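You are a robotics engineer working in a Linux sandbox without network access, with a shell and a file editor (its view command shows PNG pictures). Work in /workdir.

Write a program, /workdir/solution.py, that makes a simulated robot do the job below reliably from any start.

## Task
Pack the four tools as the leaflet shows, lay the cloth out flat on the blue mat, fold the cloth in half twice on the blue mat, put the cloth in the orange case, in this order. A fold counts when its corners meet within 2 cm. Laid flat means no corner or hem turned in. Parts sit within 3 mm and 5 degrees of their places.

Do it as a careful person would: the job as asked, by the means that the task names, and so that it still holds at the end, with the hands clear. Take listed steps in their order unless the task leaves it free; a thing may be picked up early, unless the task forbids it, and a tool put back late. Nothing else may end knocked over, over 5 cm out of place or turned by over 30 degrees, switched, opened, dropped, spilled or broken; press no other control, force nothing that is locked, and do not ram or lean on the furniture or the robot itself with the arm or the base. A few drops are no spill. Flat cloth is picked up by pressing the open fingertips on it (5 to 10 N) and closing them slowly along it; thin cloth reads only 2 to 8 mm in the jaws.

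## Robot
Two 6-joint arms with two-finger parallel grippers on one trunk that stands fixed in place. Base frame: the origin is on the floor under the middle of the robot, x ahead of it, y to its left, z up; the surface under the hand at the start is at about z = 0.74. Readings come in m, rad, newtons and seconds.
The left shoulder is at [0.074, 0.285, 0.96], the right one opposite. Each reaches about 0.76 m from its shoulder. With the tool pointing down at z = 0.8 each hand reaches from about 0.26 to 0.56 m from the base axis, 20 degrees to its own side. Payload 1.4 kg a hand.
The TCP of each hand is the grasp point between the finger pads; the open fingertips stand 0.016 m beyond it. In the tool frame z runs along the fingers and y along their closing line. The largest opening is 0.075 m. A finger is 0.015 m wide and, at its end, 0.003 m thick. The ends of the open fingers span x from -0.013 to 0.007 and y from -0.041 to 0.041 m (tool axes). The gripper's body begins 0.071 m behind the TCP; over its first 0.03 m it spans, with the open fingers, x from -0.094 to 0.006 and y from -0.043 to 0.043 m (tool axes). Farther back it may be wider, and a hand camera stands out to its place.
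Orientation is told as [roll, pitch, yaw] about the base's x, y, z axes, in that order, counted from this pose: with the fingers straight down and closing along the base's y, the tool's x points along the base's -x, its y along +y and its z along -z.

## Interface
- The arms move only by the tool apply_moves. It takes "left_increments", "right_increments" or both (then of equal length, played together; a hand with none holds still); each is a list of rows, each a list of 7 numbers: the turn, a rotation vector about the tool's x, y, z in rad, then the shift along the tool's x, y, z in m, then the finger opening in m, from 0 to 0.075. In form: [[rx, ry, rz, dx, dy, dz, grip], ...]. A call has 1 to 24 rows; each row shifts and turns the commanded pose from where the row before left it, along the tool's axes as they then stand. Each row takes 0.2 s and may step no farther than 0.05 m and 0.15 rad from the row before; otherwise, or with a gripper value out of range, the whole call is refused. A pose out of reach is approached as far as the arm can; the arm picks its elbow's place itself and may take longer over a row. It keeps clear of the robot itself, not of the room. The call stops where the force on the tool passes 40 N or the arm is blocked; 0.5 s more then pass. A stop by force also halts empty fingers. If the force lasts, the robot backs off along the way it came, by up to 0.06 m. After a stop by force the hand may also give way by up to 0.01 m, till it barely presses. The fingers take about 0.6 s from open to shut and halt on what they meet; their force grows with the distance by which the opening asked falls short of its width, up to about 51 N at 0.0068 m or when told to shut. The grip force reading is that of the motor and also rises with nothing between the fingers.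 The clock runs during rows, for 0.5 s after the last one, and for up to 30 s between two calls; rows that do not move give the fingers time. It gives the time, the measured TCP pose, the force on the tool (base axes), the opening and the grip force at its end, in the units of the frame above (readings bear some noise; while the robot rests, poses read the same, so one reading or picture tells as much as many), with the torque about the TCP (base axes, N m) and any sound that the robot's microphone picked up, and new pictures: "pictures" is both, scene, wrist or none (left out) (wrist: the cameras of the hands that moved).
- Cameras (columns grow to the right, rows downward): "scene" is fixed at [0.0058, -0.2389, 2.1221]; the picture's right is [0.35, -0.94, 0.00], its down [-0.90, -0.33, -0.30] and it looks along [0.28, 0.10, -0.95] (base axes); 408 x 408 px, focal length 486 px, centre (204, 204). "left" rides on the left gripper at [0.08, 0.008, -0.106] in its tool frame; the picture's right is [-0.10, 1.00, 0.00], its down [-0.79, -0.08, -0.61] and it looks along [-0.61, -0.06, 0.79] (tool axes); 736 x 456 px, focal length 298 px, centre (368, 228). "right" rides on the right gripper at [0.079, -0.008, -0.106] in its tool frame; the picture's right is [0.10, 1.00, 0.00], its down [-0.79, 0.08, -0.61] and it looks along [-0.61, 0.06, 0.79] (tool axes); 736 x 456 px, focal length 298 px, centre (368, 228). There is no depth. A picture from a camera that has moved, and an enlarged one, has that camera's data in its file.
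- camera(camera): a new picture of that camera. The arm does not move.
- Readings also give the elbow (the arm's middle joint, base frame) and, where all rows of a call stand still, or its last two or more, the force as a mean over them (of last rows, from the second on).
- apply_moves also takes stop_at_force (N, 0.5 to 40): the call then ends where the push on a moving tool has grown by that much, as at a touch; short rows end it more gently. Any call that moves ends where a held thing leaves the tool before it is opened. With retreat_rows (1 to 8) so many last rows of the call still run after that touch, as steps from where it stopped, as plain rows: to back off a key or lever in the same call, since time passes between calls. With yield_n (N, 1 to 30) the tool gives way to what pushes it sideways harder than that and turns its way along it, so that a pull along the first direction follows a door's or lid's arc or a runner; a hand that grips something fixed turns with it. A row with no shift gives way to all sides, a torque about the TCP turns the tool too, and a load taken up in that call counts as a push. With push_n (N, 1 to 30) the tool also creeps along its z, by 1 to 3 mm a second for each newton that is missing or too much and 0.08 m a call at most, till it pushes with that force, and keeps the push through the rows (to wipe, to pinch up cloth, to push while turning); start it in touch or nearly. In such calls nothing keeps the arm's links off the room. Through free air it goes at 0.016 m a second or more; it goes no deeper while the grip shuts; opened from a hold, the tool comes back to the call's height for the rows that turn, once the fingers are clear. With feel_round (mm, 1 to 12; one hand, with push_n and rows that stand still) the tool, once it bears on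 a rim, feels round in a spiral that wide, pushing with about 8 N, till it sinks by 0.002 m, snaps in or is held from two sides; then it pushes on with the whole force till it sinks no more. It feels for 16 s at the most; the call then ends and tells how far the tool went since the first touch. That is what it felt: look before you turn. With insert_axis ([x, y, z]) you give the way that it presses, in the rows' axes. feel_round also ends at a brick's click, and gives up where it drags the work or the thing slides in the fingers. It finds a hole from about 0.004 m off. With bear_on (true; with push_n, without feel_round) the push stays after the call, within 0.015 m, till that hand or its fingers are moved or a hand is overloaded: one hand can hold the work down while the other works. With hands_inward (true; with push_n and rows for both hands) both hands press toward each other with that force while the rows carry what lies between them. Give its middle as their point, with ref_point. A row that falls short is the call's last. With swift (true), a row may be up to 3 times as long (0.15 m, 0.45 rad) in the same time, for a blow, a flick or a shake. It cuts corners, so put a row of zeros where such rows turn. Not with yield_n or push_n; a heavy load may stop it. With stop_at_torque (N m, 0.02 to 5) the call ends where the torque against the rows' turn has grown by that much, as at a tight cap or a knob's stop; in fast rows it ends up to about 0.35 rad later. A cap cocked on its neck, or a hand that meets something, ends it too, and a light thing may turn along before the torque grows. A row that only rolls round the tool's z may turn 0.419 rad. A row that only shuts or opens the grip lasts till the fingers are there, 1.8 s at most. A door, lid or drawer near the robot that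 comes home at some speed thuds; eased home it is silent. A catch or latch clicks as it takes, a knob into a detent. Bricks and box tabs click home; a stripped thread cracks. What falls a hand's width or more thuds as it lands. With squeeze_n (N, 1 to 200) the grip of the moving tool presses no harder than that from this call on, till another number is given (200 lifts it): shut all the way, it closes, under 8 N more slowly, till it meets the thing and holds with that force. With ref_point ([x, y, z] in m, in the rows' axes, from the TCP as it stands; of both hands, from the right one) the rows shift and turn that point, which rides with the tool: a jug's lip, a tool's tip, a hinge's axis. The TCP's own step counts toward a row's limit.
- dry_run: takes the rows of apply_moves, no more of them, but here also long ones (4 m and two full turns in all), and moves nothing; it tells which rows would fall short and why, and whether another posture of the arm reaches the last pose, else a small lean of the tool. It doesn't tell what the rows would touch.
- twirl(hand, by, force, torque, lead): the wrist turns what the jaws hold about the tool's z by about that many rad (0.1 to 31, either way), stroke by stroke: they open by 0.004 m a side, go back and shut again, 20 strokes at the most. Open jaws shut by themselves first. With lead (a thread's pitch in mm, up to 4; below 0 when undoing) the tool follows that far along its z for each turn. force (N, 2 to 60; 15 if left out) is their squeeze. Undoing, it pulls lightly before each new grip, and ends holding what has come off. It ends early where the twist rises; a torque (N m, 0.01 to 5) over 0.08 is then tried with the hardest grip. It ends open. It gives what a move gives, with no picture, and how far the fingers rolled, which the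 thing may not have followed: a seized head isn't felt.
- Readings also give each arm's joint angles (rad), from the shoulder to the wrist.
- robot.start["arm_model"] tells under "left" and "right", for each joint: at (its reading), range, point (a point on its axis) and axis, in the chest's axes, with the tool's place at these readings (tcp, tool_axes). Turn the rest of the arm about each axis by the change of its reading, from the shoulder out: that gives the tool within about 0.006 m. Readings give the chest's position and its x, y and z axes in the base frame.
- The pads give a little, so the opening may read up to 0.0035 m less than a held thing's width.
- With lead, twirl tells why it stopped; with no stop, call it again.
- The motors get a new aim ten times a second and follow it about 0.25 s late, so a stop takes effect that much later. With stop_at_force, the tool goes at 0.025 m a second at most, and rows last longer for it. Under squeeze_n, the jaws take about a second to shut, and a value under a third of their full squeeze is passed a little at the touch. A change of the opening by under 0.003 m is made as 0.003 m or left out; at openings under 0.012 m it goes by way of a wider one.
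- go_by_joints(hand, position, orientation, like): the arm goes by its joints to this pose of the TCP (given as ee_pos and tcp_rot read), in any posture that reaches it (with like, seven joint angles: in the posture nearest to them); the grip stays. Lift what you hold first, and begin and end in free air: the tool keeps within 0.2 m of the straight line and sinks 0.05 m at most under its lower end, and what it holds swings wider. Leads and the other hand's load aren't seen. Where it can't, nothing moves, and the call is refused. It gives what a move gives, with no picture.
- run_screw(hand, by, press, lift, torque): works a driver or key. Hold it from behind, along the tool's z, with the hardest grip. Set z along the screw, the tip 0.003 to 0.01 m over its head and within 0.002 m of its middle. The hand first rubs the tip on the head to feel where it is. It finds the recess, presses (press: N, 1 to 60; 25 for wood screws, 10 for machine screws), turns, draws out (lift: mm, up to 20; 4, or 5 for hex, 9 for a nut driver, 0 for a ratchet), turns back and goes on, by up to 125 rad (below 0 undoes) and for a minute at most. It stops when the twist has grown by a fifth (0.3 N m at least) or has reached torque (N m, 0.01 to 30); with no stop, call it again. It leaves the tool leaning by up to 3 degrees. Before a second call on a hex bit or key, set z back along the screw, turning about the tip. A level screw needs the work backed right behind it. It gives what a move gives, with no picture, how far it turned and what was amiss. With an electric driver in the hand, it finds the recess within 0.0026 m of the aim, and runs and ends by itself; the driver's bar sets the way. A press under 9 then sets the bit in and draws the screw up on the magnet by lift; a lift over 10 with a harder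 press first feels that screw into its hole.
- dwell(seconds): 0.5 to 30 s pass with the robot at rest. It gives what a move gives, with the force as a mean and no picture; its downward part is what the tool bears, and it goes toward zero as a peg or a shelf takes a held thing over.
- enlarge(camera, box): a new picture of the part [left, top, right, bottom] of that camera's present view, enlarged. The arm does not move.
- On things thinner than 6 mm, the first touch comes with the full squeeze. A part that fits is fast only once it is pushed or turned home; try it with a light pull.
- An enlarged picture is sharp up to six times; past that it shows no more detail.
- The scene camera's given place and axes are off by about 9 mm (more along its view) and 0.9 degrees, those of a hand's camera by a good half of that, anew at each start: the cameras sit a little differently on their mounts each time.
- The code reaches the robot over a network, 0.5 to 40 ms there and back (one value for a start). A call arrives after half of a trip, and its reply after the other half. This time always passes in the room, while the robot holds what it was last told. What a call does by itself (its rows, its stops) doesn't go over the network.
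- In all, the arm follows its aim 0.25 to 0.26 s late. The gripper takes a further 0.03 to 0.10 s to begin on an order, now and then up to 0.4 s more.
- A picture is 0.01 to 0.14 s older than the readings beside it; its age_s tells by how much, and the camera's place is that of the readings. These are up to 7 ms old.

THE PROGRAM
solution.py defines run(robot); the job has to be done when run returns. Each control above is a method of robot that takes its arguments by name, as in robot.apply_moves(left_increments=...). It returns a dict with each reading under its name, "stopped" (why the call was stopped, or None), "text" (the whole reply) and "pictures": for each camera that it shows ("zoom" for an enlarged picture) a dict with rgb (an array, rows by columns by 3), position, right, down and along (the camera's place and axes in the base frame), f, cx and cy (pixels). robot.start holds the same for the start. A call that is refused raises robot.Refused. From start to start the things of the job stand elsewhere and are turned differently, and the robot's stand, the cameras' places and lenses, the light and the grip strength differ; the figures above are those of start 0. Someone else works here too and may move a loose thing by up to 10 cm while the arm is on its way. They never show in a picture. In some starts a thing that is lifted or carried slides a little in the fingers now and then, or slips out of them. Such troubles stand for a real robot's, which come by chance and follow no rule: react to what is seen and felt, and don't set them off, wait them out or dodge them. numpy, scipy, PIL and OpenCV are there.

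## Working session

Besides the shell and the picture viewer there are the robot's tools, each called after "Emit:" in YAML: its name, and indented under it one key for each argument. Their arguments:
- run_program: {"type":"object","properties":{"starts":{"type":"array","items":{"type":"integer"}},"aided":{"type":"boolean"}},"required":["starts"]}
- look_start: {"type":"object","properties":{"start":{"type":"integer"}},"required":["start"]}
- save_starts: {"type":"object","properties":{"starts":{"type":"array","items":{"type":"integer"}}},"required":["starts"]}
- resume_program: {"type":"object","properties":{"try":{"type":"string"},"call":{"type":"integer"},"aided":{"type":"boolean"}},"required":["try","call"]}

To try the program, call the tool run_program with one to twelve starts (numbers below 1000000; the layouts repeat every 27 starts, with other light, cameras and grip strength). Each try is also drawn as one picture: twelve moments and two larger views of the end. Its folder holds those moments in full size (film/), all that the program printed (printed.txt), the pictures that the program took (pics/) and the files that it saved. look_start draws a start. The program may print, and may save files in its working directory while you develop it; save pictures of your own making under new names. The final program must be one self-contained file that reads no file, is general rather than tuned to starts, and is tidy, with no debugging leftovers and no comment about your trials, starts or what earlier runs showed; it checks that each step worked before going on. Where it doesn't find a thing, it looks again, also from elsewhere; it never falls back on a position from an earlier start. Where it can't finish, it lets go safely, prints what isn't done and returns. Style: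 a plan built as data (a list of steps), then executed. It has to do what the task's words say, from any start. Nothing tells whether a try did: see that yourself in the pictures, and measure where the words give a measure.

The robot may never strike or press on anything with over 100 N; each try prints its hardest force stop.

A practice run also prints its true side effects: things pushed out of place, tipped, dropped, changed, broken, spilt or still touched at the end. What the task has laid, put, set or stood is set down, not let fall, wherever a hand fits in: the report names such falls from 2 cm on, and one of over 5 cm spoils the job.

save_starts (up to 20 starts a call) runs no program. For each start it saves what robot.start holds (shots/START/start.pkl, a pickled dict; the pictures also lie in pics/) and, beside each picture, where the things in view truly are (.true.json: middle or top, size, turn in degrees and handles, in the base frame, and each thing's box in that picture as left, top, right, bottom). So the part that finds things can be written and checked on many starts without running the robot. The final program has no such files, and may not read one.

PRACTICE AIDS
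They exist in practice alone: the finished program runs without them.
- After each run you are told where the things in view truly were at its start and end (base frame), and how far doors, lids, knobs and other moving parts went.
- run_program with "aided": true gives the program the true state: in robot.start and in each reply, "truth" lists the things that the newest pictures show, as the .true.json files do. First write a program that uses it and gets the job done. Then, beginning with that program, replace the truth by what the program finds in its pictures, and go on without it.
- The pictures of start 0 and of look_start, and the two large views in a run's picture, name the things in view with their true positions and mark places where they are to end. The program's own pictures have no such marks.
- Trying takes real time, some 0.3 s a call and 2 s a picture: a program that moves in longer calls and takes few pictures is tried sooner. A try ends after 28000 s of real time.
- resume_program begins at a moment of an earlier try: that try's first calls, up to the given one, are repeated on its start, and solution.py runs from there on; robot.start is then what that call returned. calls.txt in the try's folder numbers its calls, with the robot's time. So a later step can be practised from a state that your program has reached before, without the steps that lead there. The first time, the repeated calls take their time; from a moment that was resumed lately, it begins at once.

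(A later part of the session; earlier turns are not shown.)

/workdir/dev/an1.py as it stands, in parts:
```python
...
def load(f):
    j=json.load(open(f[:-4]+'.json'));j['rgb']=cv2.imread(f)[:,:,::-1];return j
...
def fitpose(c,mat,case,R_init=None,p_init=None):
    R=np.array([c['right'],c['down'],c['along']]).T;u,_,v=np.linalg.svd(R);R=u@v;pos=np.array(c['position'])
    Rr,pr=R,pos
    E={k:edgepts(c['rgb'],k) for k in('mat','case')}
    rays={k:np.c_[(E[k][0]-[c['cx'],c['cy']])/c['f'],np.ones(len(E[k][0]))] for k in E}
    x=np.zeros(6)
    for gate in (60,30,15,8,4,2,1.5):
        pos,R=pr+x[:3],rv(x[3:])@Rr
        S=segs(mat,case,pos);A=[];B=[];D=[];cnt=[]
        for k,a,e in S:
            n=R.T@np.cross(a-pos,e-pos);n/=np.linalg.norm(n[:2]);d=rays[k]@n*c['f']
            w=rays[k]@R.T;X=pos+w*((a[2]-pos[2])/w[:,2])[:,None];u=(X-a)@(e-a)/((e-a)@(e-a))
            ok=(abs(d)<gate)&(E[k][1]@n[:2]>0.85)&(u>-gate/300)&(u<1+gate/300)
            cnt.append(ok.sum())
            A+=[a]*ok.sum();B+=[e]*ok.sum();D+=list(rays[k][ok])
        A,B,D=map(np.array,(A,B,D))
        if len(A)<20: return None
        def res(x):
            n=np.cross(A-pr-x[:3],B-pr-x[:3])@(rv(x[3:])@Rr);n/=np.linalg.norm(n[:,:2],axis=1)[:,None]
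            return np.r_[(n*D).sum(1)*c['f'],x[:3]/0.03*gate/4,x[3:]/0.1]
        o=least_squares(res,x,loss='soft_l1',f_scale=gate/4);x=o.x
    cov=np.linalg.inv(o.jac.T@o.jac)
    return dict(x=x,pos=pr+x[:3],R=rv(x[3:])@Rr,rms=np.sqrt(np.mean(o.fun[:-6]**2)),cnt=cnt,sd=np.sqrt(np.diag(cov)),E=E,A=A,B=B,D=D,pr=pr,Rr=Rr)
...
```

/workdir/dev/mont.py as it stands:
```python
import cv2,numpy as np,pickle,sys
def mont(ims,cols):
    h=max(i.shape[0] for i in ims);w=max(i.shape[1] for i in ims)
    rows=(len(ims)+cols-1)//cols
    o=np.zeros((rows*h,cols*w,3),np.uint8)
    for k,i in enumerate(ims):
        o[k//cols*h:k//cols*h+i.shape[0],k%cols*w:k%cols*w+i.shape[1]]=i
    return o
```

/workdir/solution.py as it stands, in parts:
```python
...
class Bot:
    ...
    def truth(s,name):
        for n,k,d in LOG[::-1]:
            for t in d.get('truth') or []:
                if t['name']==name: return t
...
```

```bash
cd /workdir/dev; grep -o '{"name": "case leaflet[^}]*}' ../shots/5/pics/*.true.json | head -1; mkdir -p src; cat > src/10_geometry.py <<'E'
"""Pack the service case, spread the cloth, fold it twice and put it in the case."""
import cv2
import numpy as np
from scipy import ndimage, optimize
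from scipy.spatial import cKDTree
from scipy.spatial.transform import Rotation

TABLE_Z = 0.740
MAT_Z = 0.742
MAT_HALF = np.array([0.200, 0.205])
OPEN = 0.075
TIP = 0.016
UP = np.array([0.0, 0.0, 1.0])
SIDE = {"left": 1, "right": -1}
OTHER = {"left": "right", "right": "left"}


class Trouble(Exception):
    """A step did not have the wanted result."""


# ---------------------------------------------------------------- geometry

DOWN = np.diag([-1.0, 1.0, -1.0])


def rot_x(a):
    c, s = np.cos(a), np.sin(a)
    return np.array([[1, 0, 0], [0, c, -s], [0, s, c]])


def rot_y(a):
    c, s = np.cos(a), np.sin(a)
    return np.array([[c, 0, s], [0, 1, 0], [-s, 0, c]])


def rot_z(a):
    c, s = np.cos(a), np.sin(a)
    return np.array([[c, -s, 0], [s, c, 0], [0, 0, 1]])


def exp_rot(v):
    return cv2.Rodrigues(np.array(v, float))[0]


def log_rot(R):
    return Rotation.from_matrix(R).as_rotvec()


def aim(heading=0.0, tilt=0.0, spin=0.0, bank=0.0):
    """Tool axes with the fingers tilted from the vertical toward a heading."""
    return rot_z(heading) @ rot_y(-tilt) @ rot_x(bank) @ rot_z(spin) @ DOWN


def norm(v):
    return np.linalg.norm(v, axis=-1)


def unit(v):
    v = np.asarray(v, float)
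    return v / (norm(v)[..., None] + 1e-12)


def at(xy, z):
    """The point or points xy at the height z."""
    xy = np.asarray(xy, float)[..., :2]
    return np.concatenate([xy, np.broadcast_to(np.asarray(z, float)[..., None], xy.shape[:-1] + (1,))], -1)


def bearing(v):
    return np.arctan2(v[1], v[0])


def along(angle):
    return np.array([np.cos(angle), np.sin(angle)])


def left_of(v):
    return np.stack([-v[..., 1], v[..., 0]], -1)


def wrap(angle, period=2 * np.pi):
    return (angle + period / 2) % period - period / 2


def place(pose, points):
    """Points of a thing that stands at pose = (x, y, yaw), in the base frame."""
    points = np.asarray(points, float)
    n = points.shape[-1]
    return points @ rot_z(pose[2])[:n, :n].T + np.array([pose[0], pose[1], 0.0])[:n]


def rectangle(half):
    return np.array([[-1, -1], [1, -1], [1, 1], [-1, 1]]) * np.asarray(half)


# -------------------------------------------------------------- kinematics

JOINT_LOW = np.array([-2.583, -1.536, 0.035, -1.536, 0.035, -2.059])
JOINT_HIGH = np.array([3.019, 2.059, 3.054, 1.536, 3.107, 2.059])
UPPER_ARM, FOREARM, WRIST = 0.264, np.array([0.245, 0.0, 0.06]), 0.074
WRIST_TO_TCP = np.array([0.044, 0.0, 0.1663])


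def shoulder(hand):
    return np.array([0.06, 0.3 * SIDE[hand], 0.96])


def forward(hand, q):
    """TCP position, tool axes, and a point on and the direction of each joint's axis."""
    s = SIDE[hand]
    R = rot_z(-s * q[0])
    points, axes = [shoulder(hand)], [-s * UP]
    for link, turn in (([0.02, 0, 0], q[1]), ([0, 0, UPPER_ARM], q[2] - np.pi / 2), (FOREARM, q[3] - np.pi / 2)):
        points.append(points[-1] + R @ link)
        axes.append(R[:, 1])
        R = R @ rot_y(turn)
    points += [points[-1] - WRIST * R[:, 2]] * 2
    axes.append(s * R[:, 0])
    R = R @ rot_x(s * (q[4] - np.pi / 2))
    axes.append(s * R[:, 2])
    R = R @ rot_z(s * q[5]) @ DOWN
    return points[-1] + R @ WRIST_TO_TCP, R, np.array(points), np.array(axes)


def inverse(hand, p, R):
    """Elbow-up joint angles for a tool pose, or None if it is too far."""
    s = SIDE[hand]
    w = p - R @ WRIST_TO_TCP - shoulder(hand)
    heading = bearing(w)
    M = rot_z(-heading) @ R @ DOWN
    pitch = np.arctan2(M[0, 2], M[2, 2])
    x = np.hypot(w[0], w[1]) - 0.02 + WRIST * np.sin(pitch)
    z = w[2] + WRIST * np.cos(pitch)
    fore = norm(FOREARM)
    c = (x * x + z * z - UPPER_ARM ** 2 - fore ** 2) / (2 * UPPER_ARM * fore)
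    if abs(c) >= 1:
        return None
    bend = np.arccos(c)
    lift = np.arctan2(x, z) - np.arctan2(fore * np.sin(bend), UPPER_ARM + fore * c)
    elbow = bend + np.arctan2(FOREARM[2], FOREARM[0])
    return np.array([-s * heading, lift, elbow, pitch + np.pi - lift - elbow,
                     np.pi / 2 - s * np.arcsin(np.clip(M[1, 2], -1, 1)), s * np.arctan2(M[1, 0], M[1, 1])])


def joint_room(q):
    """How far a posture is from the nearest joint limit and from the stretched elbow."""
    if q is None:
        return -1.0
    return min((q - JOINT_LOW).min(), (JOINT_HIGH - q).min(), q[2] - 0.40)


def gravity_torque(hand, q):
    p, R, points, axes = forward(hand, q)
    centres = np.array([points[0], points[1:3].mean(0), points[2:4].mean(0), points[4],
                        points[4] + 0.03 * R[:, 2], p + R @ [-0.035, 0, -0.1]])
    weights = -9.81 * np.array([0, 1.2, 1.0, 0.45, 0.4, 0.7])
    total = np.cumsum(weights[::-1])[::-1]
    lever = np.cumsum((centres * weights[:, None])[::-1], 0)[::-1] - points * total[:, None]
    return lever[:, 1] * axes[:, 0] - lever[:, 0] * axes[:, 1]


E
cat > src/20_vision.py <<'E'
# ---------------------------------------------------------------- pictures

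class View:
    """A picture with the best known pose of its camera."""

    def __init__(self, picture, gain=None):
        rgb = picture["rgb"].astype(np.float32)
        self.gain = white_balance(rgb) if gain is None else gain
        self.rgb = cv2.GaussianBlur(rgb * self.gain, (0, 0), 0.7)
        self.size = np.array(rgb.shape[1::-1])
        self.f = float(picture["f"])
        self.centre = np.array([picture["cx"], picture["cy"]], float) - 0.5
        self.p = np.array(picture["position"], float)
        self.R = Rotation.from_matrix(np.array([picture[k] for k in ("right", "down", "along")]).T).as_matrix()
        self.blocked = np.zeros(rgb.shape[:2], bool)

    def pixels(self, points):
        x = (np.asarray(points) - self.p) @ self.R
        return self.f * x[..., :2] / np.maximum(x[..., 2:], 1e-3) + self.centre

    def sight(self, pixels):
        """Lines of sight in the camera's axes, with a depth of one."""
        return at((np.asarray(pixels, float) - self.centre) / self.f, 1.0)

    def on_level(self, pixels, z):
        rays = self.sight(pixels) @ self.R.T
        return self.p + rays * ((z - self.p[2]) / np.minimum(rays[..., 2], -1e-3))[..., None]

    def sample(self, image, pixels, outside=0.0):
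        where = [pixels[..., 1], pixels[..., 0]]
        if image.ndim == 3:
            return np.stack([self.sample(image[..., k], pixels, outside) for k in range(image.shape[2])], -1)
        return ndimage.map_coordinates(image.view(np.uint8) if image.dtype == bool else image, where,
                                       output=np.float32, order=1, cval=outside)

    def free(self, pixels):
        return self.sample(self.blocked, pixels, 1.0) < 0.01

    def shift(self, twist):
        self.p = self.p + twist[:3]
        self.R = exp_rot(twist[3:]) @ self.R


def white_balance(rgb):
    """Channel gains that make the table and the walls a neutral grey."""
    px = rgb[::4, ::4].reshape(-1, 3)
    px = px[(px.min(1) > 60) & (px.max(1) < 245)]
    gain = np.ones(3, np.float32)
    for spread in (0.3, 0.15):
        scaled = px * gain
        grey = px[np.ptp(scaled, axis=1) < spread * scaled.max(1)]
        if len(grey) > 50:
            gain = 1 / np.median(grey / grey.mean(1, keepdims=True), 0)
    return gain.astype(np.float32)


def contrast(a, b):
    return (a - b) / (a + b + 10)


def is_mat(rgb):
    r, g, b = np.moveaxis(rgb, -1, 0)
    return (contrast(b, r) > 0.22) & (contrast(g, r) > 0.09) & (b > 40)


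def is_table(rgb):
    return (rgb.min(-1) > 62) & (np.ptp(rgb, axis=-1) < 0.22 * rgb.max(-1))


def is_cloth(rgb):
    r, g, b = np.moveaxis(rgb, -1, 0)
    return (contrast(g, b) > 0.2) & (g > 0.72 * r) & (g < 1.15 * r)


def is_orange(rgb):
    r, g, b = np.moveaxis(rgb, -1, 0)
    return (contrast(r, b) > 0.25) & (g < 0.7 * r) & (g - b > 0.14 * (r - b))


def patches(mask, least):
    """The connected patches of a mask with at least so many pixels, largest first."""
    count, labels, stats, _ = cv2.connectedComponentsWithStats(mask.astype(np.uint8))
    order = sorted(range(1, count), key=lambda i: -stats[i, 4])
    return [labels == i for i in order if stats[i, 4] >= least]


def outline(mask, step=1):
    """Outer boundary pixels of a mask and their outward normals."""
    contours, _ = cv2.findContours(mask.astype(np.uint8), cv2.RETR_EXTERNAL, cv2.CHAIN_APPROX_NONE)
    if not contours:
        return np.zeros((0, 2)), np.zeros((0, 2))
    points = np.vstack([c[::step, 0] for c in contours])
    soft = cv2.GaussianBlur(mask.astype(np.float32), (0, 0), 2.5)
    slope = np.dstack([cv2.Sobel(soft, cv2.CV_32F, 1, 0), cv2.Sobel(soft, cv2.CV_32F, 0, 1)])
    return points.astype(float), -unit(slope[points[:, 1], points[:, 0]])


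def steepest(profiles, offsets):
    """Where along each profile its values fall fastest, and by how much they fall there."""
    fall = profiles[:, :-1] - profiles[:, 1:]
    middles = (offsets[:-1] + offsets[1:]) / 2
    near = np.abs(middles - middles[fall.argmax(1)][:, None]) <= 4 * (offsets[1] - offsets[0])
    weights = np.maximum(fall - 0.3 * fall.max(1, keepdims=True), 0) * near
    return weights @ middles / (weights.sum(1) + 1e-9), (fall * near).sum(1)


def mat_border(view):
    """Pixels where the mat meets the bare table, and their outward normals."""
    mask = sum(patches(is_mat(view.rgb) & ~view.blocked, 600), np.zeros(view.blocked.shape, int))
    points, normals = outline(mask, 3)
    offsets = np.arange(-5, 5.1, 0.5)
    line = points[:, None] + offsets[:, None] * normals[:, None]
    colours = view.sample(view.rgb, line)
    good = is_table(colours[:, -3:].mean(1)) & view.free(line).all(1)
    shift, _ = steepest(colours[..., 2] - colours[..., 0], offsets)
    return (points + shift[:, None] * normals)[good], normals[good]


def border_on_table(view, border):
    points, normals = border
    spots = view.on_level(points, MAT_Z)[:, :2]
    ahead = view.on_level(points + left_of(normals), MAT_Z)[:, :2]
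    return spots, left_of(unit(ahead - spots))


def find_mat(views):
    """The mat's rough pose (x, y, yaw), or None if too little of its border is in view."""
    spots, normals = map(np.vstack, zip(*[border_on_table(v, mat_border(v)) for v in views]))
    near = norm(spots) < 1.0
    spots, normals = spots[near], normals[near]
    if len(spots) < 40:
        return None
    yaw = np.angle(np.exp(4j * np.arctan2(normals[:, 1], normals[:, 0])).sum()) / 4
    middle = []
    for axis, half in zip((along(yaw), left_of(along(yaw))), MAT_HALF):
        facing = normals @ axis
        votes = (spots @ axis - np.sign(facing) * half)[np.abs(facing) > 0.97]
        if len(votes) < 15:
            return None
        support = (np.abs(votes - votes[:, None]) < 0.02).sum(1)
        middle.append(np.median(votes[np.abs(votes - votes[support.argmax()]) < 0.05]))
    return np.r_[place((0, 0, yaw), middle), yaw]


def line_misfit(view, sights, starts, ends):
    """Distances (px) of lines of sight from projected edges, and their slopes by the camera's twist."""
    plane = np.cross(starts - view.p, ends - view.p)
    scale = view.f / norm((plane @ view.R)[:, :2])
    rays = sights @ view.R.T
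    slopes = np.hstack([np.cross(rays, ends - starts), np.cross(rays, plane)])
    return (plane * rays).sum(1) * scale, slopes * scale[:, None]


def register(view, mat, spread):
    """Move a view's camera till the mat's border fits; spread is the covariance of its pose before.

    Returns the information matrix and the gradient that the border gives, or None.
    """
    border = mat_border(view)
    if len(border[0]) < 25:
        return None
    corners = at(place(mat, rectangle(MAT_HALF)), MAT_Z)
    outward = -left_of(unit(np.roll(corners, -1, 0) - corners)[:, :2])
    sights = view.sight(border[0])
    prior, moved, before = np.linalg.inv(spread), np.zeros(6), (view.p, view.R)
    first = 3 * view.f * np.sqrt(np.trace(spread[3:, 3:]))
    for scale in np.r_[np.geomspace(max(first / 2, 2), 1, 8), 1, 1]:
        spots, normals = border_on_table(view, border)
        side = (normals @ outward.T).argmax(1)
        misfit, slopes = line_misfit(view, sights, corners[side], corners[(side + 1) % 4])
        weights = ((normals * outward[side]).sum(1) > 0.9) / (1 + (misfit / scale) ** 2) ** 2 / (1.5 * scale) ** 2
        information, gradient = slopes.T @ (slopes * weights[:, None]), slopes.T @ (weights * misfit)
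        step = -np.linalg.solve(information + prior, gradient + prior @ moved)
        view.shift(step)
        moved += step
    if (np.abs(misfit) < 1).sum() < max(25, 0.4 * len(misfit)) or moved @ prior @ moved > 60:
        view.p, view.R = before
        return None
    return information, gradient + information @ step


E
cat > src/30_arm.py <<'E'
# ------------------------------------------------------------- calibration

OFFSET, SAG, BASE_SHIFT, BASE_TURN, MOUNT_SHIFT, MOUNT_TURN = (
    slice(0, 6), slice(6, 12), slice(12, 15), slice(15, 18), slice(18, 21), slice(21, 24))
MODEL_MEAN = np.r_[np.zeros(6), np.radians([0, 0.05, 0.1, 0.22, 0.3, 0]), 0, 0, 0, 0, -0.017, 0, np.zeros(6)]
MODEL_SPREAD = np.r_[np.radians([1, 1, 1, 2.5, 2.5, 3]), np.radians([0.01, 0.05, 0.15, 0.2, 0.4, 0.05]),
                     0.025, 0.025, 0.008, 0.006, 0.006, 0.04, [0.006] * 3, [0.008] * 3]
VIEW_SPREAD = np.diag(np.r_[[0.0006] * 3, [0.002] * 3] ** 2)
PLAY_BY_TRAVEL = np.radians([-0.12, 0, 0, 0, -0.04, -0.05])
PLAY_BY_WEIGHT = np.radians([0, 0, 0, 0.12, 0.09, 0.1])


class Arm:
    """One arm: its readings, its command, and a model of where its hand and camera truly are."""

    def __init__(self, hand, start):
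        self.hand = hand
        self.model = MODEL_MEAN.copy()
        self.spread = np.diag(MODEL_SPREAD ** 2)
        self.sightings = []
        self.tip_sights = None
        self.travel = np.zeros(6)
        self.q = None
        self.read(start)
        self.command = self.reading
        self.grip = min(self.opening, OPEN)
        camera = View(start["pictures"][hand])
        self.gain = camera.gain
        p, R = self.reading
        self.mount = R.T @ (camera.p - p), R.T @ camera.R

    def read(self, reply):
        hand = self.hand
        self.reading = (np.array(reply[hand + "_ee_pos"], float),
                        Rotation.from_euler("xyz", reply[hand + "_tcp_rot"]).as_matrix() @ DOWN)
        q = inverse(hand, *self.reading)
        if joint_room(q) < -0.05:
            q = np.delete(reply[hand + "_joint angles"], 2)
        if self.q is not None:
            self.travel = np.clip(self.travel + (q - self.q) / 0.003, -1, 1)
        self.q = q
        self.opening = reply[hand + "_opening"]
        self.force = np.array(reply.get(hand + "_mean force", reply[hand + "_contact_force"]), float)

    def slack(self, q, travel):
        torque = gravity_torque(self.hand, q)
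        return (self.model[OFFSET] + self.model[SAG] * torque + PLAY_BY_TRAVEL * travel
                + PLAY_BY_WEIGHT * np.tanh(torque / 0.05))

    def true_pose(self, q, travel=0):
        p, R, points, axes = forward(self.hand, q + self.slack(q, travel))
        turn, base = exp_rot(self.model[BASE_TURN]), shoulder(self.hand)
        shift = base + self.model[BASE_SHIFT] - turn @ base
        return turn @ p + shift, turn @ R, points @ turn.T + shift, axes @ turn.T

    @property
    def pose(self):
        return self.true_pose(self.q, self.travel)[:2]

    def joints_for(self, p, R):
        """The joint readings at which the hand truly has this pose, or None."""
        turn, base = exp_rot(self.model[BASE_TURN]), shoulder(self.hand)
        q = inverse(self.hand, base + turn.T @ (p - base - self.model[BASE_SHIFT]), turn.T @ R)
        return None if q is None else q - self.slack(q - self.model[OFFSET], 0)

    def lens(self):
        """The camera's place and axes in the tool frame."""
        return self.mount[0] + self.model[MOUNT_SHIFT], exp_rot(self.model[MOUNT_TURN]) @ self.mount[1]

    def camera(self, q, travel):
        """The camera's true pose and the slopes of that pose by the model's values."""
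        p, R, points, axes = self.true_pose(q, travel)
        lens_p, lens_R = self.lens()
        eye = p + R @ lens_p
        slopes = np.zeros((6, len(self.model)))
        slopes[:, OFFSET] = np.hstack([np.cross(axes, eye - points), axes]).T
        slopes[:, SAG] = slopes[:, OFFSET] * gravity_torque(self.hand, q)
        slopes[:3, BASE_SHIFT] = np.eye(3)
        slopes[:, BASE_TURN] = np.hstack([np.cross(np.eye(3), eye - points[0]), np.eye(3)]).T
        slopes[:3, MOUNT_SHIFT] = slopes[3:, MOUNT_TURN] = R
        return eye, R @ lens_R, slopes

    def learn(self, view, evidence):
        """Take in a view that was registered on the mat."""
        information, gradient = evidence
        soften = np.linalg.inv(np.eye(6) + information @ VIEW_SPREAD)
        self.sightings.append((self.q, self.travel, view.p, view.R, soften @ information, soften @ gradient))
        self.refit()

    def refit(self):
        for _ in range(3):
            normal = np.diag(MODEL_SPREAD ** -2.0)
            pull = normal @ (self.model - MODEL_MEAN)
            for q, travel, seen_p, seen_R, information, gradient in self.sightings:
                p, R, slopes = self.camera(q, travel)
                gap = np.r_[p - seen_p, log_rot(R @ seen_R.T)]
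                normal += slopes.T @ information @ slopes
                pull += slopes.T @ (information @ gap + gradient)
            self.spread = np.linalg.inv(normal)
            self.model = self.model - self.spread @ pull


E
cat > src/40_rig.py <<'E'
# ------------------------------------------------------------------ motion

class Rig:
    """Moves and looks in true coordinates."""

    def __init__(self, robot):
        self.robot = robot
        self.arms = {hand: Arm(hand, robot.start) for hand in SIDE}
        self.mat = None
        self.reply = robot.start
        DBG.start(self)  #dbg

    def send(self, rows, **options):
        """Play rows for one or both hands; tell whether all of them ran."""
        count = len(next(iter(rows.values())))
        for first in range(0, count, 24):
            chunk = {hand + "_increments": rows[hand][first:first + 24] for hand in rows}
            self.reply = self.robot.apply_moves(pictures="none", **chunk, **options)
            for arm in self.arms.values():
                arm.read(self.reply)
            if self.reply["stopped"] or any("out of reach" in key for key in self.reply):
                return False
        return True

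    def follow(self, tracks, rest=0, **options):
        """Follow lists of (reading position, reading axes, opening), one list a hand."""
        rows = {}
        for hand, track in tracks.items():
            arm = self.arms[hand]
            rows[hand] = []
            for p, R, grip in track + track[-1:] * rest:
                last_p, last_R = arm.command
                rows[hand].append([*map(float, log_rot(last_R.T @ R)), *map(float, last_R.T @ (p - last_p)),
                                   float(np.clip(grip, 0, OPEN))])
                arm.command, arm.grip = (p, R), grip
        complete = self.send(rows, **options)
        if not complete or "push_n" in options:
            for hand in tracks:
                self.arms[hand].command = self.arms[hand].reading
        return complete

    def curve(self, hand, p, R, by_joints):
        """The way from the present command to a true pose, as a function on [0, 1]."""
        arm = self.arms[hand]
        start_p, start_R = arm.command
        if p is None:
            return lambda u: (start_p, start_R)
        q = arm.joints_for(np.asarray(p, float), R)
        if joint_room(q) < 0:
            raise Trouble("a pose is out of the %s arm's reach" % hand)
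        end_p, end_R = forward(hand, q)[:2]
        turn = log_rot(start_R.T @ end_R)

        def straight(u):
            return start_p + u * (end_p - start_p), start_R @ exp_rot(u * turn)

        if not by_joints and all(joint_room(inverse(hand, *straight(u))) > 0 for u in np.linspace(0.1, 0.9, 9)):
            return straight
        start_q = inverse(hand, start_p, start_R)
        start_q = arm.q if start_q is None else start_q
        return lambda u: forward(hand, start_q + u * (q - start_q))[:2]

    def move(self, goals, step=0.04, turn=0.14, rows=1, by_joints=False, **options):
        """Take hands to true poses; goals maps a hand to (position, axes, opening), None keeping a value."""
        curves = {hand: self.curve(hand, p, R, by_joints) for hand, (p, R, _) in goals.items()}
        for curve in curves.values():
            poses = [curve(u) for u in np.linspace(0, 1, 11)]
            for (p, R), (next_p, next_R) in zip(poses, poses[1:]):
                rows = max(rows, 10 * norm(next_p - p) / step, 10 * norm(log_rot(R.T @ next_R)) / turn)
        shares = np.linspace(0, 1, int(np.ceil(rows)) + 1)[1:]
        tracks = {}
        for hand, (_, _, grip) in goals.items():
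            before = self.arms[hand].grip
            grip = before if grip is None else grip
            tracks[hand] = [(*curves[hand](u), before + u * (grip - before)) for u in shares]
        return self.follow(tracks, **options)

    def go(self, hand, p=None, R=None, grip=None, **options):
        return self.move({hand: (p, R, grip)}, **options)

    def settle(self, hand, p, R, within=0.0008, tries=4):
        """Correct the command till the hand truly rests at a pose."""
        arm = self.arms[hand]
        for _ in range(tries):
            now_p, now_R = arm.pose
            turn = log_rot(R @ now_R.T)
            DBG.log("settle", hand, np.round((p - now_p) * 1000, 1), np.round(np.degrees(turn), 1))  #dbg
            if norm(p - now_p) < within and norm(turn) < 0.015:
                break
            command_p, command_R = arm.command
            share = min(0.9, 0.03 / (norm(p - now_p) + 1e-9), 0.1 / (norm(turn) + 1e-9))
            self.follow({hand: [(command_p + share * (p - now_p), exp_rot(share * turn) @ command_R, arm.grip)]})

    def look(self, hand, box=None, learn=True):
        """A picture from a hand's camera, placed by the arm's model and, where it shows, by the mat."""
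        arm = self.arms[hand]
        if box is None:
            picture = self.robot.camera(camera=hand)["pictures"][hand]
        else:
            picture = self.robot.enlarge(camera=hand, box=[int(round(b)) for b in box])["pictures"]["zoom"]
        view = View(picture, arm.gain)
        view.p, view.R, slopes = arm.camera(arm.q, arm.travel)
        if learn and box is None and self.mat is not None:
            before = view.p, view.R  #dbg
            evidence = register(view, self.mat, slopes @ arm.spread @ slopes.T + 2 * VIEW_SPREAD)
            DBG.log("register", hand, evidence is not None, np.round((view.p - before[0]) * 1000, 1), np.round(np.degrees(log_rot(view.R @ before[1].T)), 2))  #dbg
            if evidence:
                arm.learn(view, evidence)
        DBG.view(hand, view, picture)  #dbg
        return view


E
cat > src/05_dbg.py <<'E'
import pickle as _pickle, time as _time, json as _json
class _Proxy:
    def __init__(s,r): s._r=r; s.start=r.start; s.Refused=r.Refused
    def __getattr__(s,n):
        f=getattr(s._r,n)
        def g(**k):
            t=_time.time(); r=f(**k); DBG.n+=1; DBG.real+=_time.time()-t
            if r.get('truth'):
                for x in r['truth']: DBG.truth[x['name']]=x
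            if 'time_s' in r: DBG.t=r['time_s']
            odd=[f'{a}: {r[a]}' for a in r if 'out of reach' in a or 'sound' in a or 'heard' in a]
            if r.get('stopped'): odd.append('STOP '+r['stopped'])
            if odd and n!='dry_run': DBG.log('!!',*odd)
            return r
        return g
class _Dbg:
    n=0;t=0;real=0;truth={};k=0;t0=_time.time()
    def start(s,rig):
        s.rig=rig; s.raw=rig.robot; rig.robot=_Proxy(rig.robot); s.f=open('dbg.txt','w')
        for x in rig.robot.start.get('truth') or []: s.truth[x['name']]=x
    def log(s,*a):
        print(f'[{s.n} {s.t:.0f}s {_time.time()-s.t0:.0f}r]',*a,file=s.f,flush=True)
    def view(s,hand,v,pic):
        a=s.rig.arms.get(hand)
        d=dict(hand=hand,n=s.n,p=v.p,R=v.R,f=v.f,centre=v.centre,gain=v.gain,mat=s.rig.mat,truth=dict(s.truth))
        if a: d.update(pose=a.pose,lens=a.lens(),opening=a.opening,q=a.q,model=a.model,poses={h:(b.pose,b.opening) for h,b in s.rig.arms.items()})
        _pickle.dump(d,open(f'v{s.n:04d}.pkl','wb')); v.n=s.n
    def image(s,name,im):
        cv2.imwrite(f'd{s.n:04d}_{name}.jpg',np.clip(im,0,255).astype(np.uint8)[...,::-1] if im.ndim==3 else np.clip(im,0,255).astype(np.uint8),[cv2.IMWRITE_JPEG_QUALITY,90])
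    def dump(s,name,obj): _pickle.dump(obj,open(f'{name}{s.n:04d}.pkl','wb'))
    def checkpoint(s,obj):
        r=s.rig.robot; s.rig.robot=None
        _pickle.dump(obj,open(f'state{s.n:04d}.pkl','wb')); s.rig.robot=r; s.log('checkpoint',s.n)
DBG=_Dbg()

E
cat > build.py <<'E'
import sys,glob,re
args=[a for a in sys.argv[1:] if not a.startswith('-')]
final='--final' in sys.argv
parts=[p for p in sorted(glob.glob('/workdir/dev/src/*.py')) if '05_dbg' not in p]
src=''.join(open(p).read() for p in parts)
if final: src=''.join(l for l in src.splitlines(True) if not l.rstrip().endswith('#dbg')).rstrip()+'\n'
else:
    src=src.replace('\nTABLE_Z =','\n'+open('/workdir/dev/src/05_dbg.py').read()+'\nTABLE_Z =',1)
    open('/workdir/dev/sol.py','w').write(src)
    for a in args: src+='\n'+open('/workdir/dev/'+a).read()
compile(src,'solution.py','exec')
if '--lib' not in sys.argv: open('/workdir/solution.py','w').write(src)
E
python3 build.py --lib; cat > t1.py <<'E'
from sol import *
import pickle,json
np.set_printoptions(precision=3,suppress=True,linewidth=160)
for s in range(30):
    d=pickle.load(open(f'/workdir/shots/{s}/start.pkl','rb'))
    T={x['name']:x for x in json.load(open(f'/workdir/shots/{s}/pics/000_left.true.json'))['things']}
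    V=[View(d['pictures'][c]) for c in('scene','left','right')]
    m=find_mat(V);m2=find_mat(V[:1])
    print(s,m-[*T['blue mat']['top'][:2],0],None if m2 is None else m2-[*T['blue mat']['top'][:2],0],*[v.gain for v in V])
E
python3 t1.py
```

```text
../shots/5/pics/000_left.true.json:{"name": "case leaflet", "centre": [0.714, 0.059, 0.873], "size": [0.42, 0.193, 0.265], "yaw": -90.0, "tilt": 0, "foot_top_z": [0.74, 1.005], "box": [179, 295, 457, 456]}
0 [-0.001  0.001 -0.004] [0.011 0.01  0.037] [0.965 1.008 1.03 ] [1.089 0.983 0.938] [0.96  1.003 1.038]
1 [-0.001 -0.009 -0.012] [-0.004  0.003  0.031] [0.974 1.013 1.015] [0.992 1.004 1.   ] [0.951 1.008 1.045]
2 [0.004 0.011 0.027] [-0.     0.022  0.002] [1.003 1.021 0.976] [0.986 1.019 0.995] [1.014 1.011 0.973]
3 [ 0.02  -0.012  0.025] None [0.953 1.002 1.052] [0.957 1.013 1.036] [0.932 1.003 1.078]
4 [0.004 0.002 0.043] [-0.009  0.025  0.132] [0.961 1.013 1.029] [0.994 1.007 0.997] [0.991 1.013 1.   ]
5 [ 0.002 -0.008 -0.032] [ 0.012 -0.018 -0.015] [0.952 1.032 1.021] [1.    1.02  0.978] [0.98  1.013 1.009]
6 [0.005 0.003 0.004] [0.037 0.005 0.021] [0.929 1.004 1.08 ] [0.934 1.003 1.073] [0.923 1.003 1.087]
7 [-0.033 -0.    -0.046] [-0.064  0.024 -0.044] [0.964 0.989 1.053] [0.984 1.014 1.   ] [0.949 1.    1.06 ]
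8 [ 0.009 -0.023  0.027] [-0.009 -0.005  0.016] [0.925 1.    1.086] [0.919 0.997 1.1  ] [0.937 1.    1.073]
9 [-0.004 -0.019  0.022] [-0.002 -0.016  0.007] [1.002 1.011 0.99 ] [0.972 1.022 1.005] [0.973 1.022 1.007]
10 [ 0.008 -0.009  0.031] [ 0.06  -0.007  0.039] [0.935 1.013 1.063] [0.969 1.021 1.011] [0.973 1.017 1.012]
11 [-0.004 -0.019 -0.013] [-0.04   0.187  0.175] [0.995 1.    1.007] [0.966 1.    1.036] [0.986 0.995 1.019]
12 [-0.005 -0.013  0.078] [-0.026 -0.006  0.017] [0.923 1.012 1.079] [0.922 1.016 1.077] [0.935 1.014 1.06 ]
13 [-0.025  0.025 -0.011] [-0.025  0.012  0.083] [0.928 0.997 1.088] [0.927 1.    1.088] [0.878 1.023 1.131]
14 [ 0.003  0.003 -0.005] [-0.008 -0.001  0.099] [0.959 1.018 1.027] [1.011 1.035 0.959] [0.944 1.026 1.031]
15 [-0.004 -0.032  0.023] None [0.969 1.027 1.007] [0.989 1.038 0.973] [0.97  1.019 1.009]
16 [-0.005 -0.001  0.02 ] [ 0.001 -0.008  0.024] [0.951 1.011 1.04 ] [0.976 1.01  1.015] [0.976 1.016 1.007]
17 [-0.032  0.005 -0.002] [0.005 0.004 0.009] [1.002 1.013 0.987] [1.022 1.014 0.967] [0.993 1.014 0.994]
18 [-0.     0.011  0.007] [ 0.014  0.    -0.023] [0.947 1.006 1.055] [0.975 1.004 1.022] [0.966 1.    1.037]
19 [-0.005 -0.005  0.013] [ 0.012 -0.006  0.111] [0.946 1.031 1.029] [0.937 1.016 1.053] [0.931 1.015 1.064]
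20 [ 0.011 -0.016  0.   ] [ 0.014 -0.002  0.072] [0.932 1.017 1.057] [0.937 1.013 1.056] [0.968 1.017 1.016]
21 [0.006 0.005 0.067] [-0.022 -0.011  0.118] [0.978 0.998 1.025] [1.01  1.023 0.967] [0.918 1.    1.093]
22 [ 0.008 -0.016  0.015] [-0.005  0.001  0.   ] [0.943 1.01  1.053] [1.057 1.012 0.936] [0.921 1.    1.097]
23 [-0.011  0.011 -0.004] [-0.023  0.02   0.046] [0.977 1.    1.025] [0.959 1.02  1.026] [0.919 1.013 1.082]
24 [-0.017  0.002  0.001] [ 0.018 -0.014  0.005] [1.022 1.004 0.973] [0.97  1.021 1.01 ] [1.003 1.    0.997]
25 [ 0.013 -0.023  0.036] [-0.02   0.012  0.002] [0.911 1.021 1.084] [0.954 1.015 1.033] [0.946 1.006 1.054]
26 [0.009 0.005 0.03 ] [0.163 0.001 0.007] [1.002 0.997 1.002] [0.977 1.005 1.018] [0.929 1.013 1.066]
27 [ 0.008 -0.004 -0.001] [ 0.01  -0.003 -0.011] [0.93  0.997 1.086] [0.942 1.    1.066] [0.948 1.003 1.058]
28 [ 0.022 -0.024 -0.014] [ 0.027 -0.026  0.017] [0.922 0.995 1.102] [0.975 1.    1.024] [0.948 0.99  1.07 ]
29 [ 0.002 -0.008  0.018] [ 0.009 -0.007 -0.016] [0.896 1.016 1.113] [0.922 1.011 1.083] [0.94  1.005 1.063]
```

```bash
cd /workdir/dev; cat > views.py <<'E'
from sol import *
import pickle
np.set_printoptions(precision=2,suppress=True,linewidth=160)
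d=pickle.load(open('/workdir/shots/0/start.pkl','rb'))
blk=np.zeros((456,736),np.uint8);cv2.fillPoly(blk,[np.array([(280,175),(100,350),(170,456),(520,456),(630,370),(450,180),(430,370),(290,350)])],1)
rng=np.random.default_rng(0)
MATS=[(x,y) for x in(0.34,0.41,0.48) for y in(-0.11,0.01,0.13)]
def pose(h,c,m):
    s=SIDE[h];return np.array([c[0]+0.5*(m[0]-0.41),m[1]*0.8+s*c[1],c[2]]),aim(-s*c[3],c[4],-s*c[5])
def info(arm,c,m):
    p,R=pose(arm.hand,c,m);q=arm.joints_for(p,R)
    if joint_room(q)<0.13: return None
    eye,Rc,S=arm.camera(q,0)
    if eye[0]<0.25 or eye[2]<0.93 or (p+R@[-0.1,0,-0.08])[0]>m[0]+0.19 or (p+R@[0,0,-0.2])[0]<0.25: return None
    v=View(d['pictures'][arm.hand],1);v.p,v.R=eye,Rc
    C=at(place((*m,0),rectangle(MAT_HALF)),MAT_Z);H=np.zeros((6,6))
    for i in range(4):
        X=np.linspace(C[i],C[(i+1)%4],60);u=v.pixels(X);ok=(u>25).all(1)&(u<v.size-25).all(1);u=u[ok];u=u[blk[u[:,1].astype(int),u[:,0].astype(int)]==0]
        if len(u)>5:
            _,J=line_misfit(v,v.sight(u),C[[i]*len(u)],C[[(i+1)%4]*len(u)]);H+=J.T@J
    return S.T@np.linalg.inv(np.eye(6)+H@VIEW_SPREAD)@H@S
arm=Arm('right',d);cands=[]
while len(cands)<250:
    c=np.round([rng.uniform(0.3,0.52),rng.uniform(0,0.36),rng.uniform(0.89,1.05),rng.uniform(-0.5,1.7),rng.uniform(-0.5,0.7),rng.uniform(-1.3,1.3)],2)
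    if joint_room(arm.joints_for(*pose('right',c,(0.41,0))))<0.13: continue
    I=[]
    for m in MATS:
        I.append(info(arm,c,m))
        if I[-1] is None: break
    else: cands.append((c,np.array(I)))
W=np.zeros((24,24));n=0
while n<200:
    p=np.array([rng.uniform(0.2,0.75),rng.uniform(-0.55,0.15),rng.uniform(0.76,0.9)]);R=aim(rng.uniform(-1,1),rng.uniform(0,1),rng.uniform(-1,1));q=arm.joints_for(p,R)
    if joint_room(q)<0: continue
    e,_,S=arm.camera(q,0);J=S[:3]+np.cross(S[3:].T,p-e).T;W+=J.T@J/200;n+=1
def cost(sel): return np.sqrt(np.mean(np.trace(np.linalg.inv(np.diag(MODEL_SPREAD**-2.)+sum(cands[i][1] for i in sel))@W,axis1=1,axis2=2)))*1000
sel=[]
for k in range(6):
    sel.append(min(range(len(cands)),key=lambda i:cost(sel+[i])));print(cost(sel))
for it in range(2):
  for k in range(6): sel[k]=min(range(len(cands)),key=lambda i:cost(sel[:k]+sel[k+1:]+[i]))
print(cost(sel))
for i in sel: print(list(map(float,cands[i][0])),arm.joints_for(*pose('right',cands[i][0],(0.41,0))))
E
time python3 views.py
```

```text
11.366269528842972
6.6649819898921745
4.119876985236525
2.9985770885526435
2.5743928690982796
2.307070987774195
2.107542225350967
[0.41, 0.04, 0.9, 0.27, 0.5, -0.08] [0.67 0.4  1.69 0.57 1.75 0.44]
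[0.35, 0.15, 0.9, 1.16, 0.52, 0.67] [ 0.43 -0.04  2.24  0.54  1.22 -1.33]
[0.36, 0.34, 0.89, -0.09, -0.21, 0.6] [-0.06  0.51  1.6   1.25  1.57 -0.57]
[0.3, 0.19, 0.95, 1.44, -0.1, 0.42] [ 0.63  0.09  1.88  1.25  1.64 -1.23]
[0.5, 0.26, 0.95, 0.73, 0.24, 0.95] [ 0.14  0.49  1.34  1.11  1.44 -1.53]
[0.39, 0.3, 0.9, 1.43, 0.63, -0.62] [-0.2   0.38  1.74  1.07  0.94 -1.03]
real	0m18.812s
user	0m12.777s
sys	0m6.201s
```

```bash
cd /workdir/dev; cat > e3.py <<'E'
VIEWS=[[0.41, 0.04, 0.9, 0.27, 0.5, -0.08],[0.35, 0.15, 0.9, 1.16, 0.52, 0.67],[0.36, 0.34, 0.89, -0.09, -0.21, 0.6],[0.3, 0.19, 0.95, 1.44, -0.1, 0.42],[0.5, 0.26, 0.95, 0.73, 0.24, 0.95],[0.39, 0.3, 0.9, 1.43, 0.63, -0.62]]
def park(rig,h): rig.go(h,[0.3,0.42*SIDE[h],1.0],aim(0.3*SIDE[h],0.3),by_joints=True)
def calibrate(rig,robot,hands=('right','left')):
    rig.mat=m=find_mat([View(robot.start['pictures'][c]) for c in('scene','left','right')])
    if DBG.truth: rig.mat=m=np.r_[DBG.truth['blue mat']['top'][:2],0]
    for h in SIDE: rig.look(h)
    park(rig,'left')
    for h in hands:
        s=SIDE[h]
        for c in VIEWS:
            rig.go(h,[c[0]+0.5*(m[0]-0.41),m[1]*0.8+s*c[1],c[2]],aim(-s*c[3],c[4],-s*c[5]),by_joints=True,rest=1)
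            rig.look(h)
        DBG.log(h,np.round(rig.arms[h].model*np.r_[[57.3]*12,[1000]*3,[57.3]*3,[1000]*3,[57.3]*3],1).tolist())
        if h!=hands[-1]: park(rig,h)
def lookat(rig,h,target,dist,heading,tilt,spin=0,px=(368,120),**k):
    R=aim(heading,tilt,spin);lp,lR=rig.arms[h].lens()
    ray=R@lR@unit([(px[0]-368)/297.6,(px[1]-228)/297.6,1])
    rig.go(h,np.array(target)-dist*ray-R@lp,R,rest=1,**k)
def zoom(rig,h,target,half):
    v=rig.look(h);u=v.pixels(np.array(target));hw=np.array([half,half*456/736]);u=np.clip(u,hw,v.size-hw)
    return rig.look(h,np.r_[u-hw,u+hw])
E
cat > e3b.py <<'E'
def run(robot):
    rig=Rig(robot);calibrate(rig,robot,('left','right'));T=DBG.truth
    case=np.array(T['service case']['centre']);ins=case+[0.1,0,0.015]
    h='right'
    for d,hd,t,sp in((0.2,0,-0.2,0),(0.2,0,0.2,0),(0.22,-0.8,0.1,0),(0.22,0.8,0.1,0)):
        lookat(rig,h,ins,d,hd,t,sp,px=(368,90));DBG.log('insert');rig.look(h)
    rig.go(h,case+[-0.03,0,0.06],aim(0,0))
    rig.settle(h,case+[-0.03,0,0.06],aim(0,0),within=0.0003,tries=6)
    rig.settle(h,case+[-0.028,0.002,0.06],aim(0,0),within=0.0003,tries=6)
    rig.settle(h,case+[-0.028,-0.001,0.055],aim(0,0),within=0.0003,tries=6)
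    rig.go(h,[0.33,rig.mat[1]-0.05,0.85],aim(0,-0.1))
    for g in(0.075,0.05,0.025,0.0):
        rig.go(h,grip=g,rest=3);DBG.log('grip',g,rig.arms[h].opening);rig.look(h);rig.look(h,[245,120,490,272])
    rig.go(h,[0.33,rig.mat[1]-0.1,0.93],aim(0,0),grip=0.075)
    # the left camera looks at the right gripper
    for hd,t in((-1.57,0.75),):
        lookat(rig,'left',[0.35,rig.mat[1]-0.1,1.0],0.3,hd,t+0.3,0,px=(368,150),by_joints=True);DBG.log('gripper');rig.look('left')
    for sp in(0.8,1.57):
        rig.go(h,[0.35,rig.mat[1]-0.13,0.93],aim(0,0,sp));rig.look('left')
    park(rig,'left')
    for n in('screen spray','module puller','dusting brush','pocket torch'):
        c=np.array(T[n]['centre'])
        for dh in (0,0.5):
            hd=bearing(c-shoulder(h))+dh
            try:
                lookat(rig,h,c,0.26,hd,0.35,px=(368,215),by_joints=True);DBG.log(n);zoom(rig,h,c,110)
            except Trouble as e: DBG.log(n,e)
    c=np.array(T['cloth']['centre'])
    lookat(rig,'left',c,0.25,0,-0.1,px=(368,110),by_joints=True);DBG.log('cloth');zoom(rig,'left',c,180)
E
python3 build.py e3.py e3b.py
```

```text
(no output)
```

Emit:
run_program:
  starts: [23]
  aided: true

```text
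start 23: the program ran to its end; ended at 100 s after 102 calls; force stops 0; side effects: none; picture: runs/007_start23/film.png
truly, at the start (base frame, m): screen spray middle [0.633, -0.362, 0.793], turned 127.0 degrees; module puller middle [0.416, -0.48, 0.772], turned -17.0 degrees; dusting brush middle [0.629, -0.458, 0.785], turned 120.0 degrees; pocket torch middle [0.555, -0.366, 0.782], turned 77.0 degrees; cloth middle [0.424, 0.349, 0.757], its own corners [[0.296, 0.376, 0.742], [0.36, 0.335, 0.741], [0.488, 0.299, 0.741], [0.553, 0.45, 0.741]], 32% lying open; blue mat top [0.36, 0.01, 0.742], turned -90.0 degrees; orange case top [0.288, -0.325, 0.744], turned -90.0 degrees; service case middle [0.325, -0.325, 0.758], turned -90.0 degrees; brush holder middle [0.52, -0.295, 0.749], turned -90.0 degrees
truly, at the end (base frame, m): screen spray middle [0.633, -0.362, 0.793], turned 127.0 degrees; module puller middle [0.416, -0.48, 0.772], turned -17.0 degrees; dusting brush middle [0.629, -0.458, 0.785], turned 120.0 degrees; pocket torch middle [0.555, -0.366, 0.782], turned 77.0 degrees; cloth middle [0.424, 0.349, 0.757], its own corners [[0.296, 0.376, 0.742], [0.36, 0.335, 0.741], [0.488, 0.299, 0.741], [0.553, 0.45, 0.741]], 32% lying open; blue mat top [0.36, 0.01, 0.742], turned -90.0 degrees; orange case top [0.288, -0.325, 0.744], turned -90.0 degrees; service case middle [0.325, -0.325, 0.758], turned -90.0 degrees; brush holder middle [0.52, -0.295, 0.749], turned -90.0 degrees; scrap tray middle [0.38, 0.595, 0.755], turned -90.0 degrees; case leaflet middle [0.708, 0.09, 0.873], turned -91.0 degrees
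```

```bash
cd /workdir; d=$(ls -d runs/* | tail -1); echo $d; cat $d/dbg.txt | cut -c1-200
```

```text
runs/007_start23
[1 0s 1r] register left True [ 4.1 -7.3  0.8] [-1.41 -0.3   0.08]
[2 0s 2r] register right True [ 5.5 -7.9  7.5] [-0.62  0.67  1.83]
[5 6s 10r] register left True [-7.9  4.4 -2. ] [-0.23 -1.1  -0.39]
[7 10s 13r] register left True [ 0.8  2.5 -0.3] [-0.74 -0.02 -0.13]
[9 13s 17r] register left True [-0.8  0.7 -0.3] [-0.08 -0.04 -0.05]
[11 16s 21r] register left True [-0.2 -0.9 -0.1] [-0.15  0.06  0.08]
[13 18s 23r] register left True [-0.   1.7 -0. ] [ 0.05 -0.06  0.06]
[15 20s 26r] register left True [-0.3 -0.4 -0.3] [-0.04  0.11 -0.07]
[15 20s 26r] left [-0.0, 0.3, -0.6, -1.6, -0.9, -0.6, 0.0, 0.0, 0.0, 0.2, 0.3, -0.0, -7.7, 1.1, -0.6, -0.0, -0.9, 0.2, 2.9, -1.3, 0.1, -0.3, -0.4, 0.0]
[18 25s 33r] register right True [-1.3  1.9  1. ] [ 0.32 -0.16  0.  ]
[20 28s 38r] register right True [2.5 4.6 1.3] [ 0.39 -0.22 -0.04]
[22 31s 43r] register right False [0. 0. 0.] [0. 0. 0.]
[24 34s 48r] register right True [ 0.3  3.1 -0.6] [ 0.23  0.09 -0.02]
[26 36s 51r] register right True [ 0.2 -2.  -0.5] [0.07 0.27 0.04]
[28 39s 55r] register right True [ 0.3 -0.6 -0.2] [-0.07  0.08 -0.03]
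[28 39s 55r] right [0.0, 0.4, -0.5, 0.8, 0.6, -1.7, 0.0, 0.0, 0.0, 0.2, 0.5, -0.0, 0.3, 0.3, 0.3, 0.2, -0.6, 0.2, -1.6, -4.2, -5.8, 0.1, -0.1, 0.0]
[29 41s 58r] insert
[30 41s 60r] register right True [2.5 0.2 1.2] [ 0.05 -0.14 -0.  ]
[31 43s 61r] insert
[32 43s 62r] register right True [-0.5 -0.  -0.2] [-0.11  0.07  0.07]
[33 45s 65r] insert
[34 45s 66r] register right True [-0.   0.6  0.2] [ 0.06 -0.02  0.04]
[35 48s 69r] insert
[36 48s 71r] register right True [ 0.2 -0.2 -0.1] [-0.07 -0.08 -0.05]
[37 50s 73r] settle right [-1.  -1.5 -1.5] [-0.4 -0.5 -0.6]
[38 50s 73r] settle right [ 0.6 -0.7  0.5] [0.1 0.  0.1]
[39 51s 74r] settle right [0.8 0.  0.3] [0.1 0.  0.2]
[40 52s 75r] settle right [0.8 0.3 0.4] [0.1 0.  0.2]
[41 52s 76r] settle right [-0.1  1.5 -0.1] [-0.1  0.2 -0.2]
[42 53s 77r] settle right [-0.1  1.2  0.1] [-0.1  0.1  0.2]
[43 54s 78r] settle right [1.5 3.  0.2] [-0.1  0.2  0. ]
[44 55s 78r] settle right [ 1.2  0.6 -1.1] [ 0.  -0.1  0.2]
[45 55s 79r] settle right [-0.6  0.3 -0.1] [ 0.2 -0.1  0.1]
[46 56s 80r] settle right [-0.8  0.1  0.3] [0.2 0.  0.1]
[47 57s 81r] settle right [-0.1 -0.3  0.5] [ 0.2 -0.1  0.1]
[48 58s 81r] settle right [ 0.1 -0.2  0.3] [0.1 0.1 0. ]
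[49 58s 82r] settle right [ 1.3 -3.5 -4.9] [-0.  -0.2 -0.2]
[50 59s 84r] settle right [-1.7 -1.3 -3. ] [-0.   0.4 -0.2]
[51 60s 85r] settle right [0.4 0.  0.3] [-0.1 -0.3  0.1]
[52 60s 85r] settle right [-0.5  0.   1.3] [-0.1  0.   0.2]
[53 61s 86r] settle right [-0.3  0.2  0.6] [-0.1  0.  -0.1]
[54 62s 87r] settle right [-0.1 -0.1  0.2] [-0.1  0.  -0.1]
[56 65s 91r] grip 0.075 0.0749
[57 65s 92r] register right True [-0.2  0.3 -0. ] [ 0.07 -0.03  0.02]
[59 67s 95r] grip 0.05 0.0502
[60 67s 96r] register right True [-0.1  0.2 -0.1] [0.04 0.05 0.04]
[62 69s 98r] grip 0.025 0.0251
[63 69s 99r] register right True [-0.1  0.1 -0.1] [0.02 0.05 0.02]
[65 70s 101r] grip 0.0 0.0
[66 70s 101r] register right True [0.1 0.2 0.1] [-0.08  0.05  0.04]
[69 75s 105r] gripper
[70 75s 106r] register left False [0. 0. 0.] [0. 0. 0.]
[72 77s 109r] register left False [0. 0. 0.] [0. 0. 0.]
[74 79s 111r] register left False [0. 0. 0.] [0. 0. 0.]
[76 86s 117r] screen spray
[77 86s 118r] register right True [-0.3 -0.3 -0.4] [-0.09  0.06  0.01]
[79 87s 120r] screen spray
[80 87s 120r] register right True [ 0.5 -0.   0.3] [-0.05 -0.09  0.06]
[82 90s 123r] module puller
[83 90s 124r] register right False [0. 0. 0.] [0. 0. 0.]
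[85 91s 126r] module puller
[86 91s 127r] register right True [-0.1  0.1  0.2] [-0.12 -0.01  0.04]
[88 93s 129r] dusting brush
[89 93s 130r] register right False [0. 0. 0.] [0. 0. 0.]
[91 95s 132r] dusting brush
[92 95s 133r] register right True [0.4 0.  0.1] [ 0.03 -0.05 -0.06]
[94 96s 135r] pocket torch
[95 96s 136r] register right True [-0.7  0.9  0.2] [-0.03  0.03  0.21]
[97 98s 139r] pocket torch
[98 98s 140r] register right True [0.4 0.2 0.5] [-0.07 -0.1  -0.06]
[100 100s 143r] cloth
[101 100s 144r] register left True [-0.1 -0.2  0.2] [-0.01 -0.04 -0.03]
```

```bash
cd /workdir/dev; cat > tools.py <<'E'
import glob,pickle,json,os,re,sys
from sol import *
from mont import mont
np.set_printoptions(precision=3,suppress=True,linewidth=160)
def rundir(r): return r if r.startswith('/') else glob.glob('/workdir/runs/'+r+'*')[0]
def picfile(run,n):
    f=glob.glob(f'{rundir(run)}/pics/{n:03d}_*.png');return f[0]
def raw(run,n): return cv2.imread(picfile(run,n))
def getview(run,n):
    d=pickle.load(open(f'{rundir(run)}/v{n:04d}.pkl','rb'));f=picfile(run,n);j=json.load(open(f[:-4]+'.json'));j['rgb']=cv2.imread(f)[:,:,::-1]
    v=View(j,d['gain']);v.p,v.R=d['p'],d['R'];v.d=d;v.n=n
    return v
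def show(ims,cols,name='m1',scale=1):
    o=mont([np.clip(i,0,255).astype(np.uint8) for i in ims],cols)
    if scale!=1: o=cv2.resize(o,None,fx=scale,fy=scale,interpolation=cv2.INTER_AREA if scale<1 else cv2.INTER_CUBIC)
    cv2.imwrite(f'/workdir/dev/{name}.png',o)
def ortho(v,x0,x1,y0,y1,z,res):
    X,Y=np.meshgrid(np.arange(x1,x0,-res),np.arange(y1,y0,-res),indexing='ij')
    return v.sample(v.rgb,v.pixels(at(np.dstack([X,Y]),z)))[...,::-1].copy()
E
python3 -c "
from tools import *
show([raw('007',n) for n in (78,84,87,90,96,102)],2)
show([raw('007',n) for n in (58,67,66,70,72,74)],2,'m2')
"
```

```text
Traceback (most recent call last):
  File "<string>", line 3, in <module>
    show([raw('007',n) for n in (78,84,87,90,96,102)],2)
          ~~~^^^^^^^^^
  File "/workdir/dev/tools.py", line 8, in raw
    def raw(run,n): return cv2.imread(picfile(run,n))
                                      ~~~~~~~^^^^^^^
  File "/workdir/dev/tools.py", line 7, in picfile
    f=glob.glob(f'{rundir(run)}/pics/{n:03d}_*.png');return f[0]
                                                            ~^^^
IndexError: list index out of range
```

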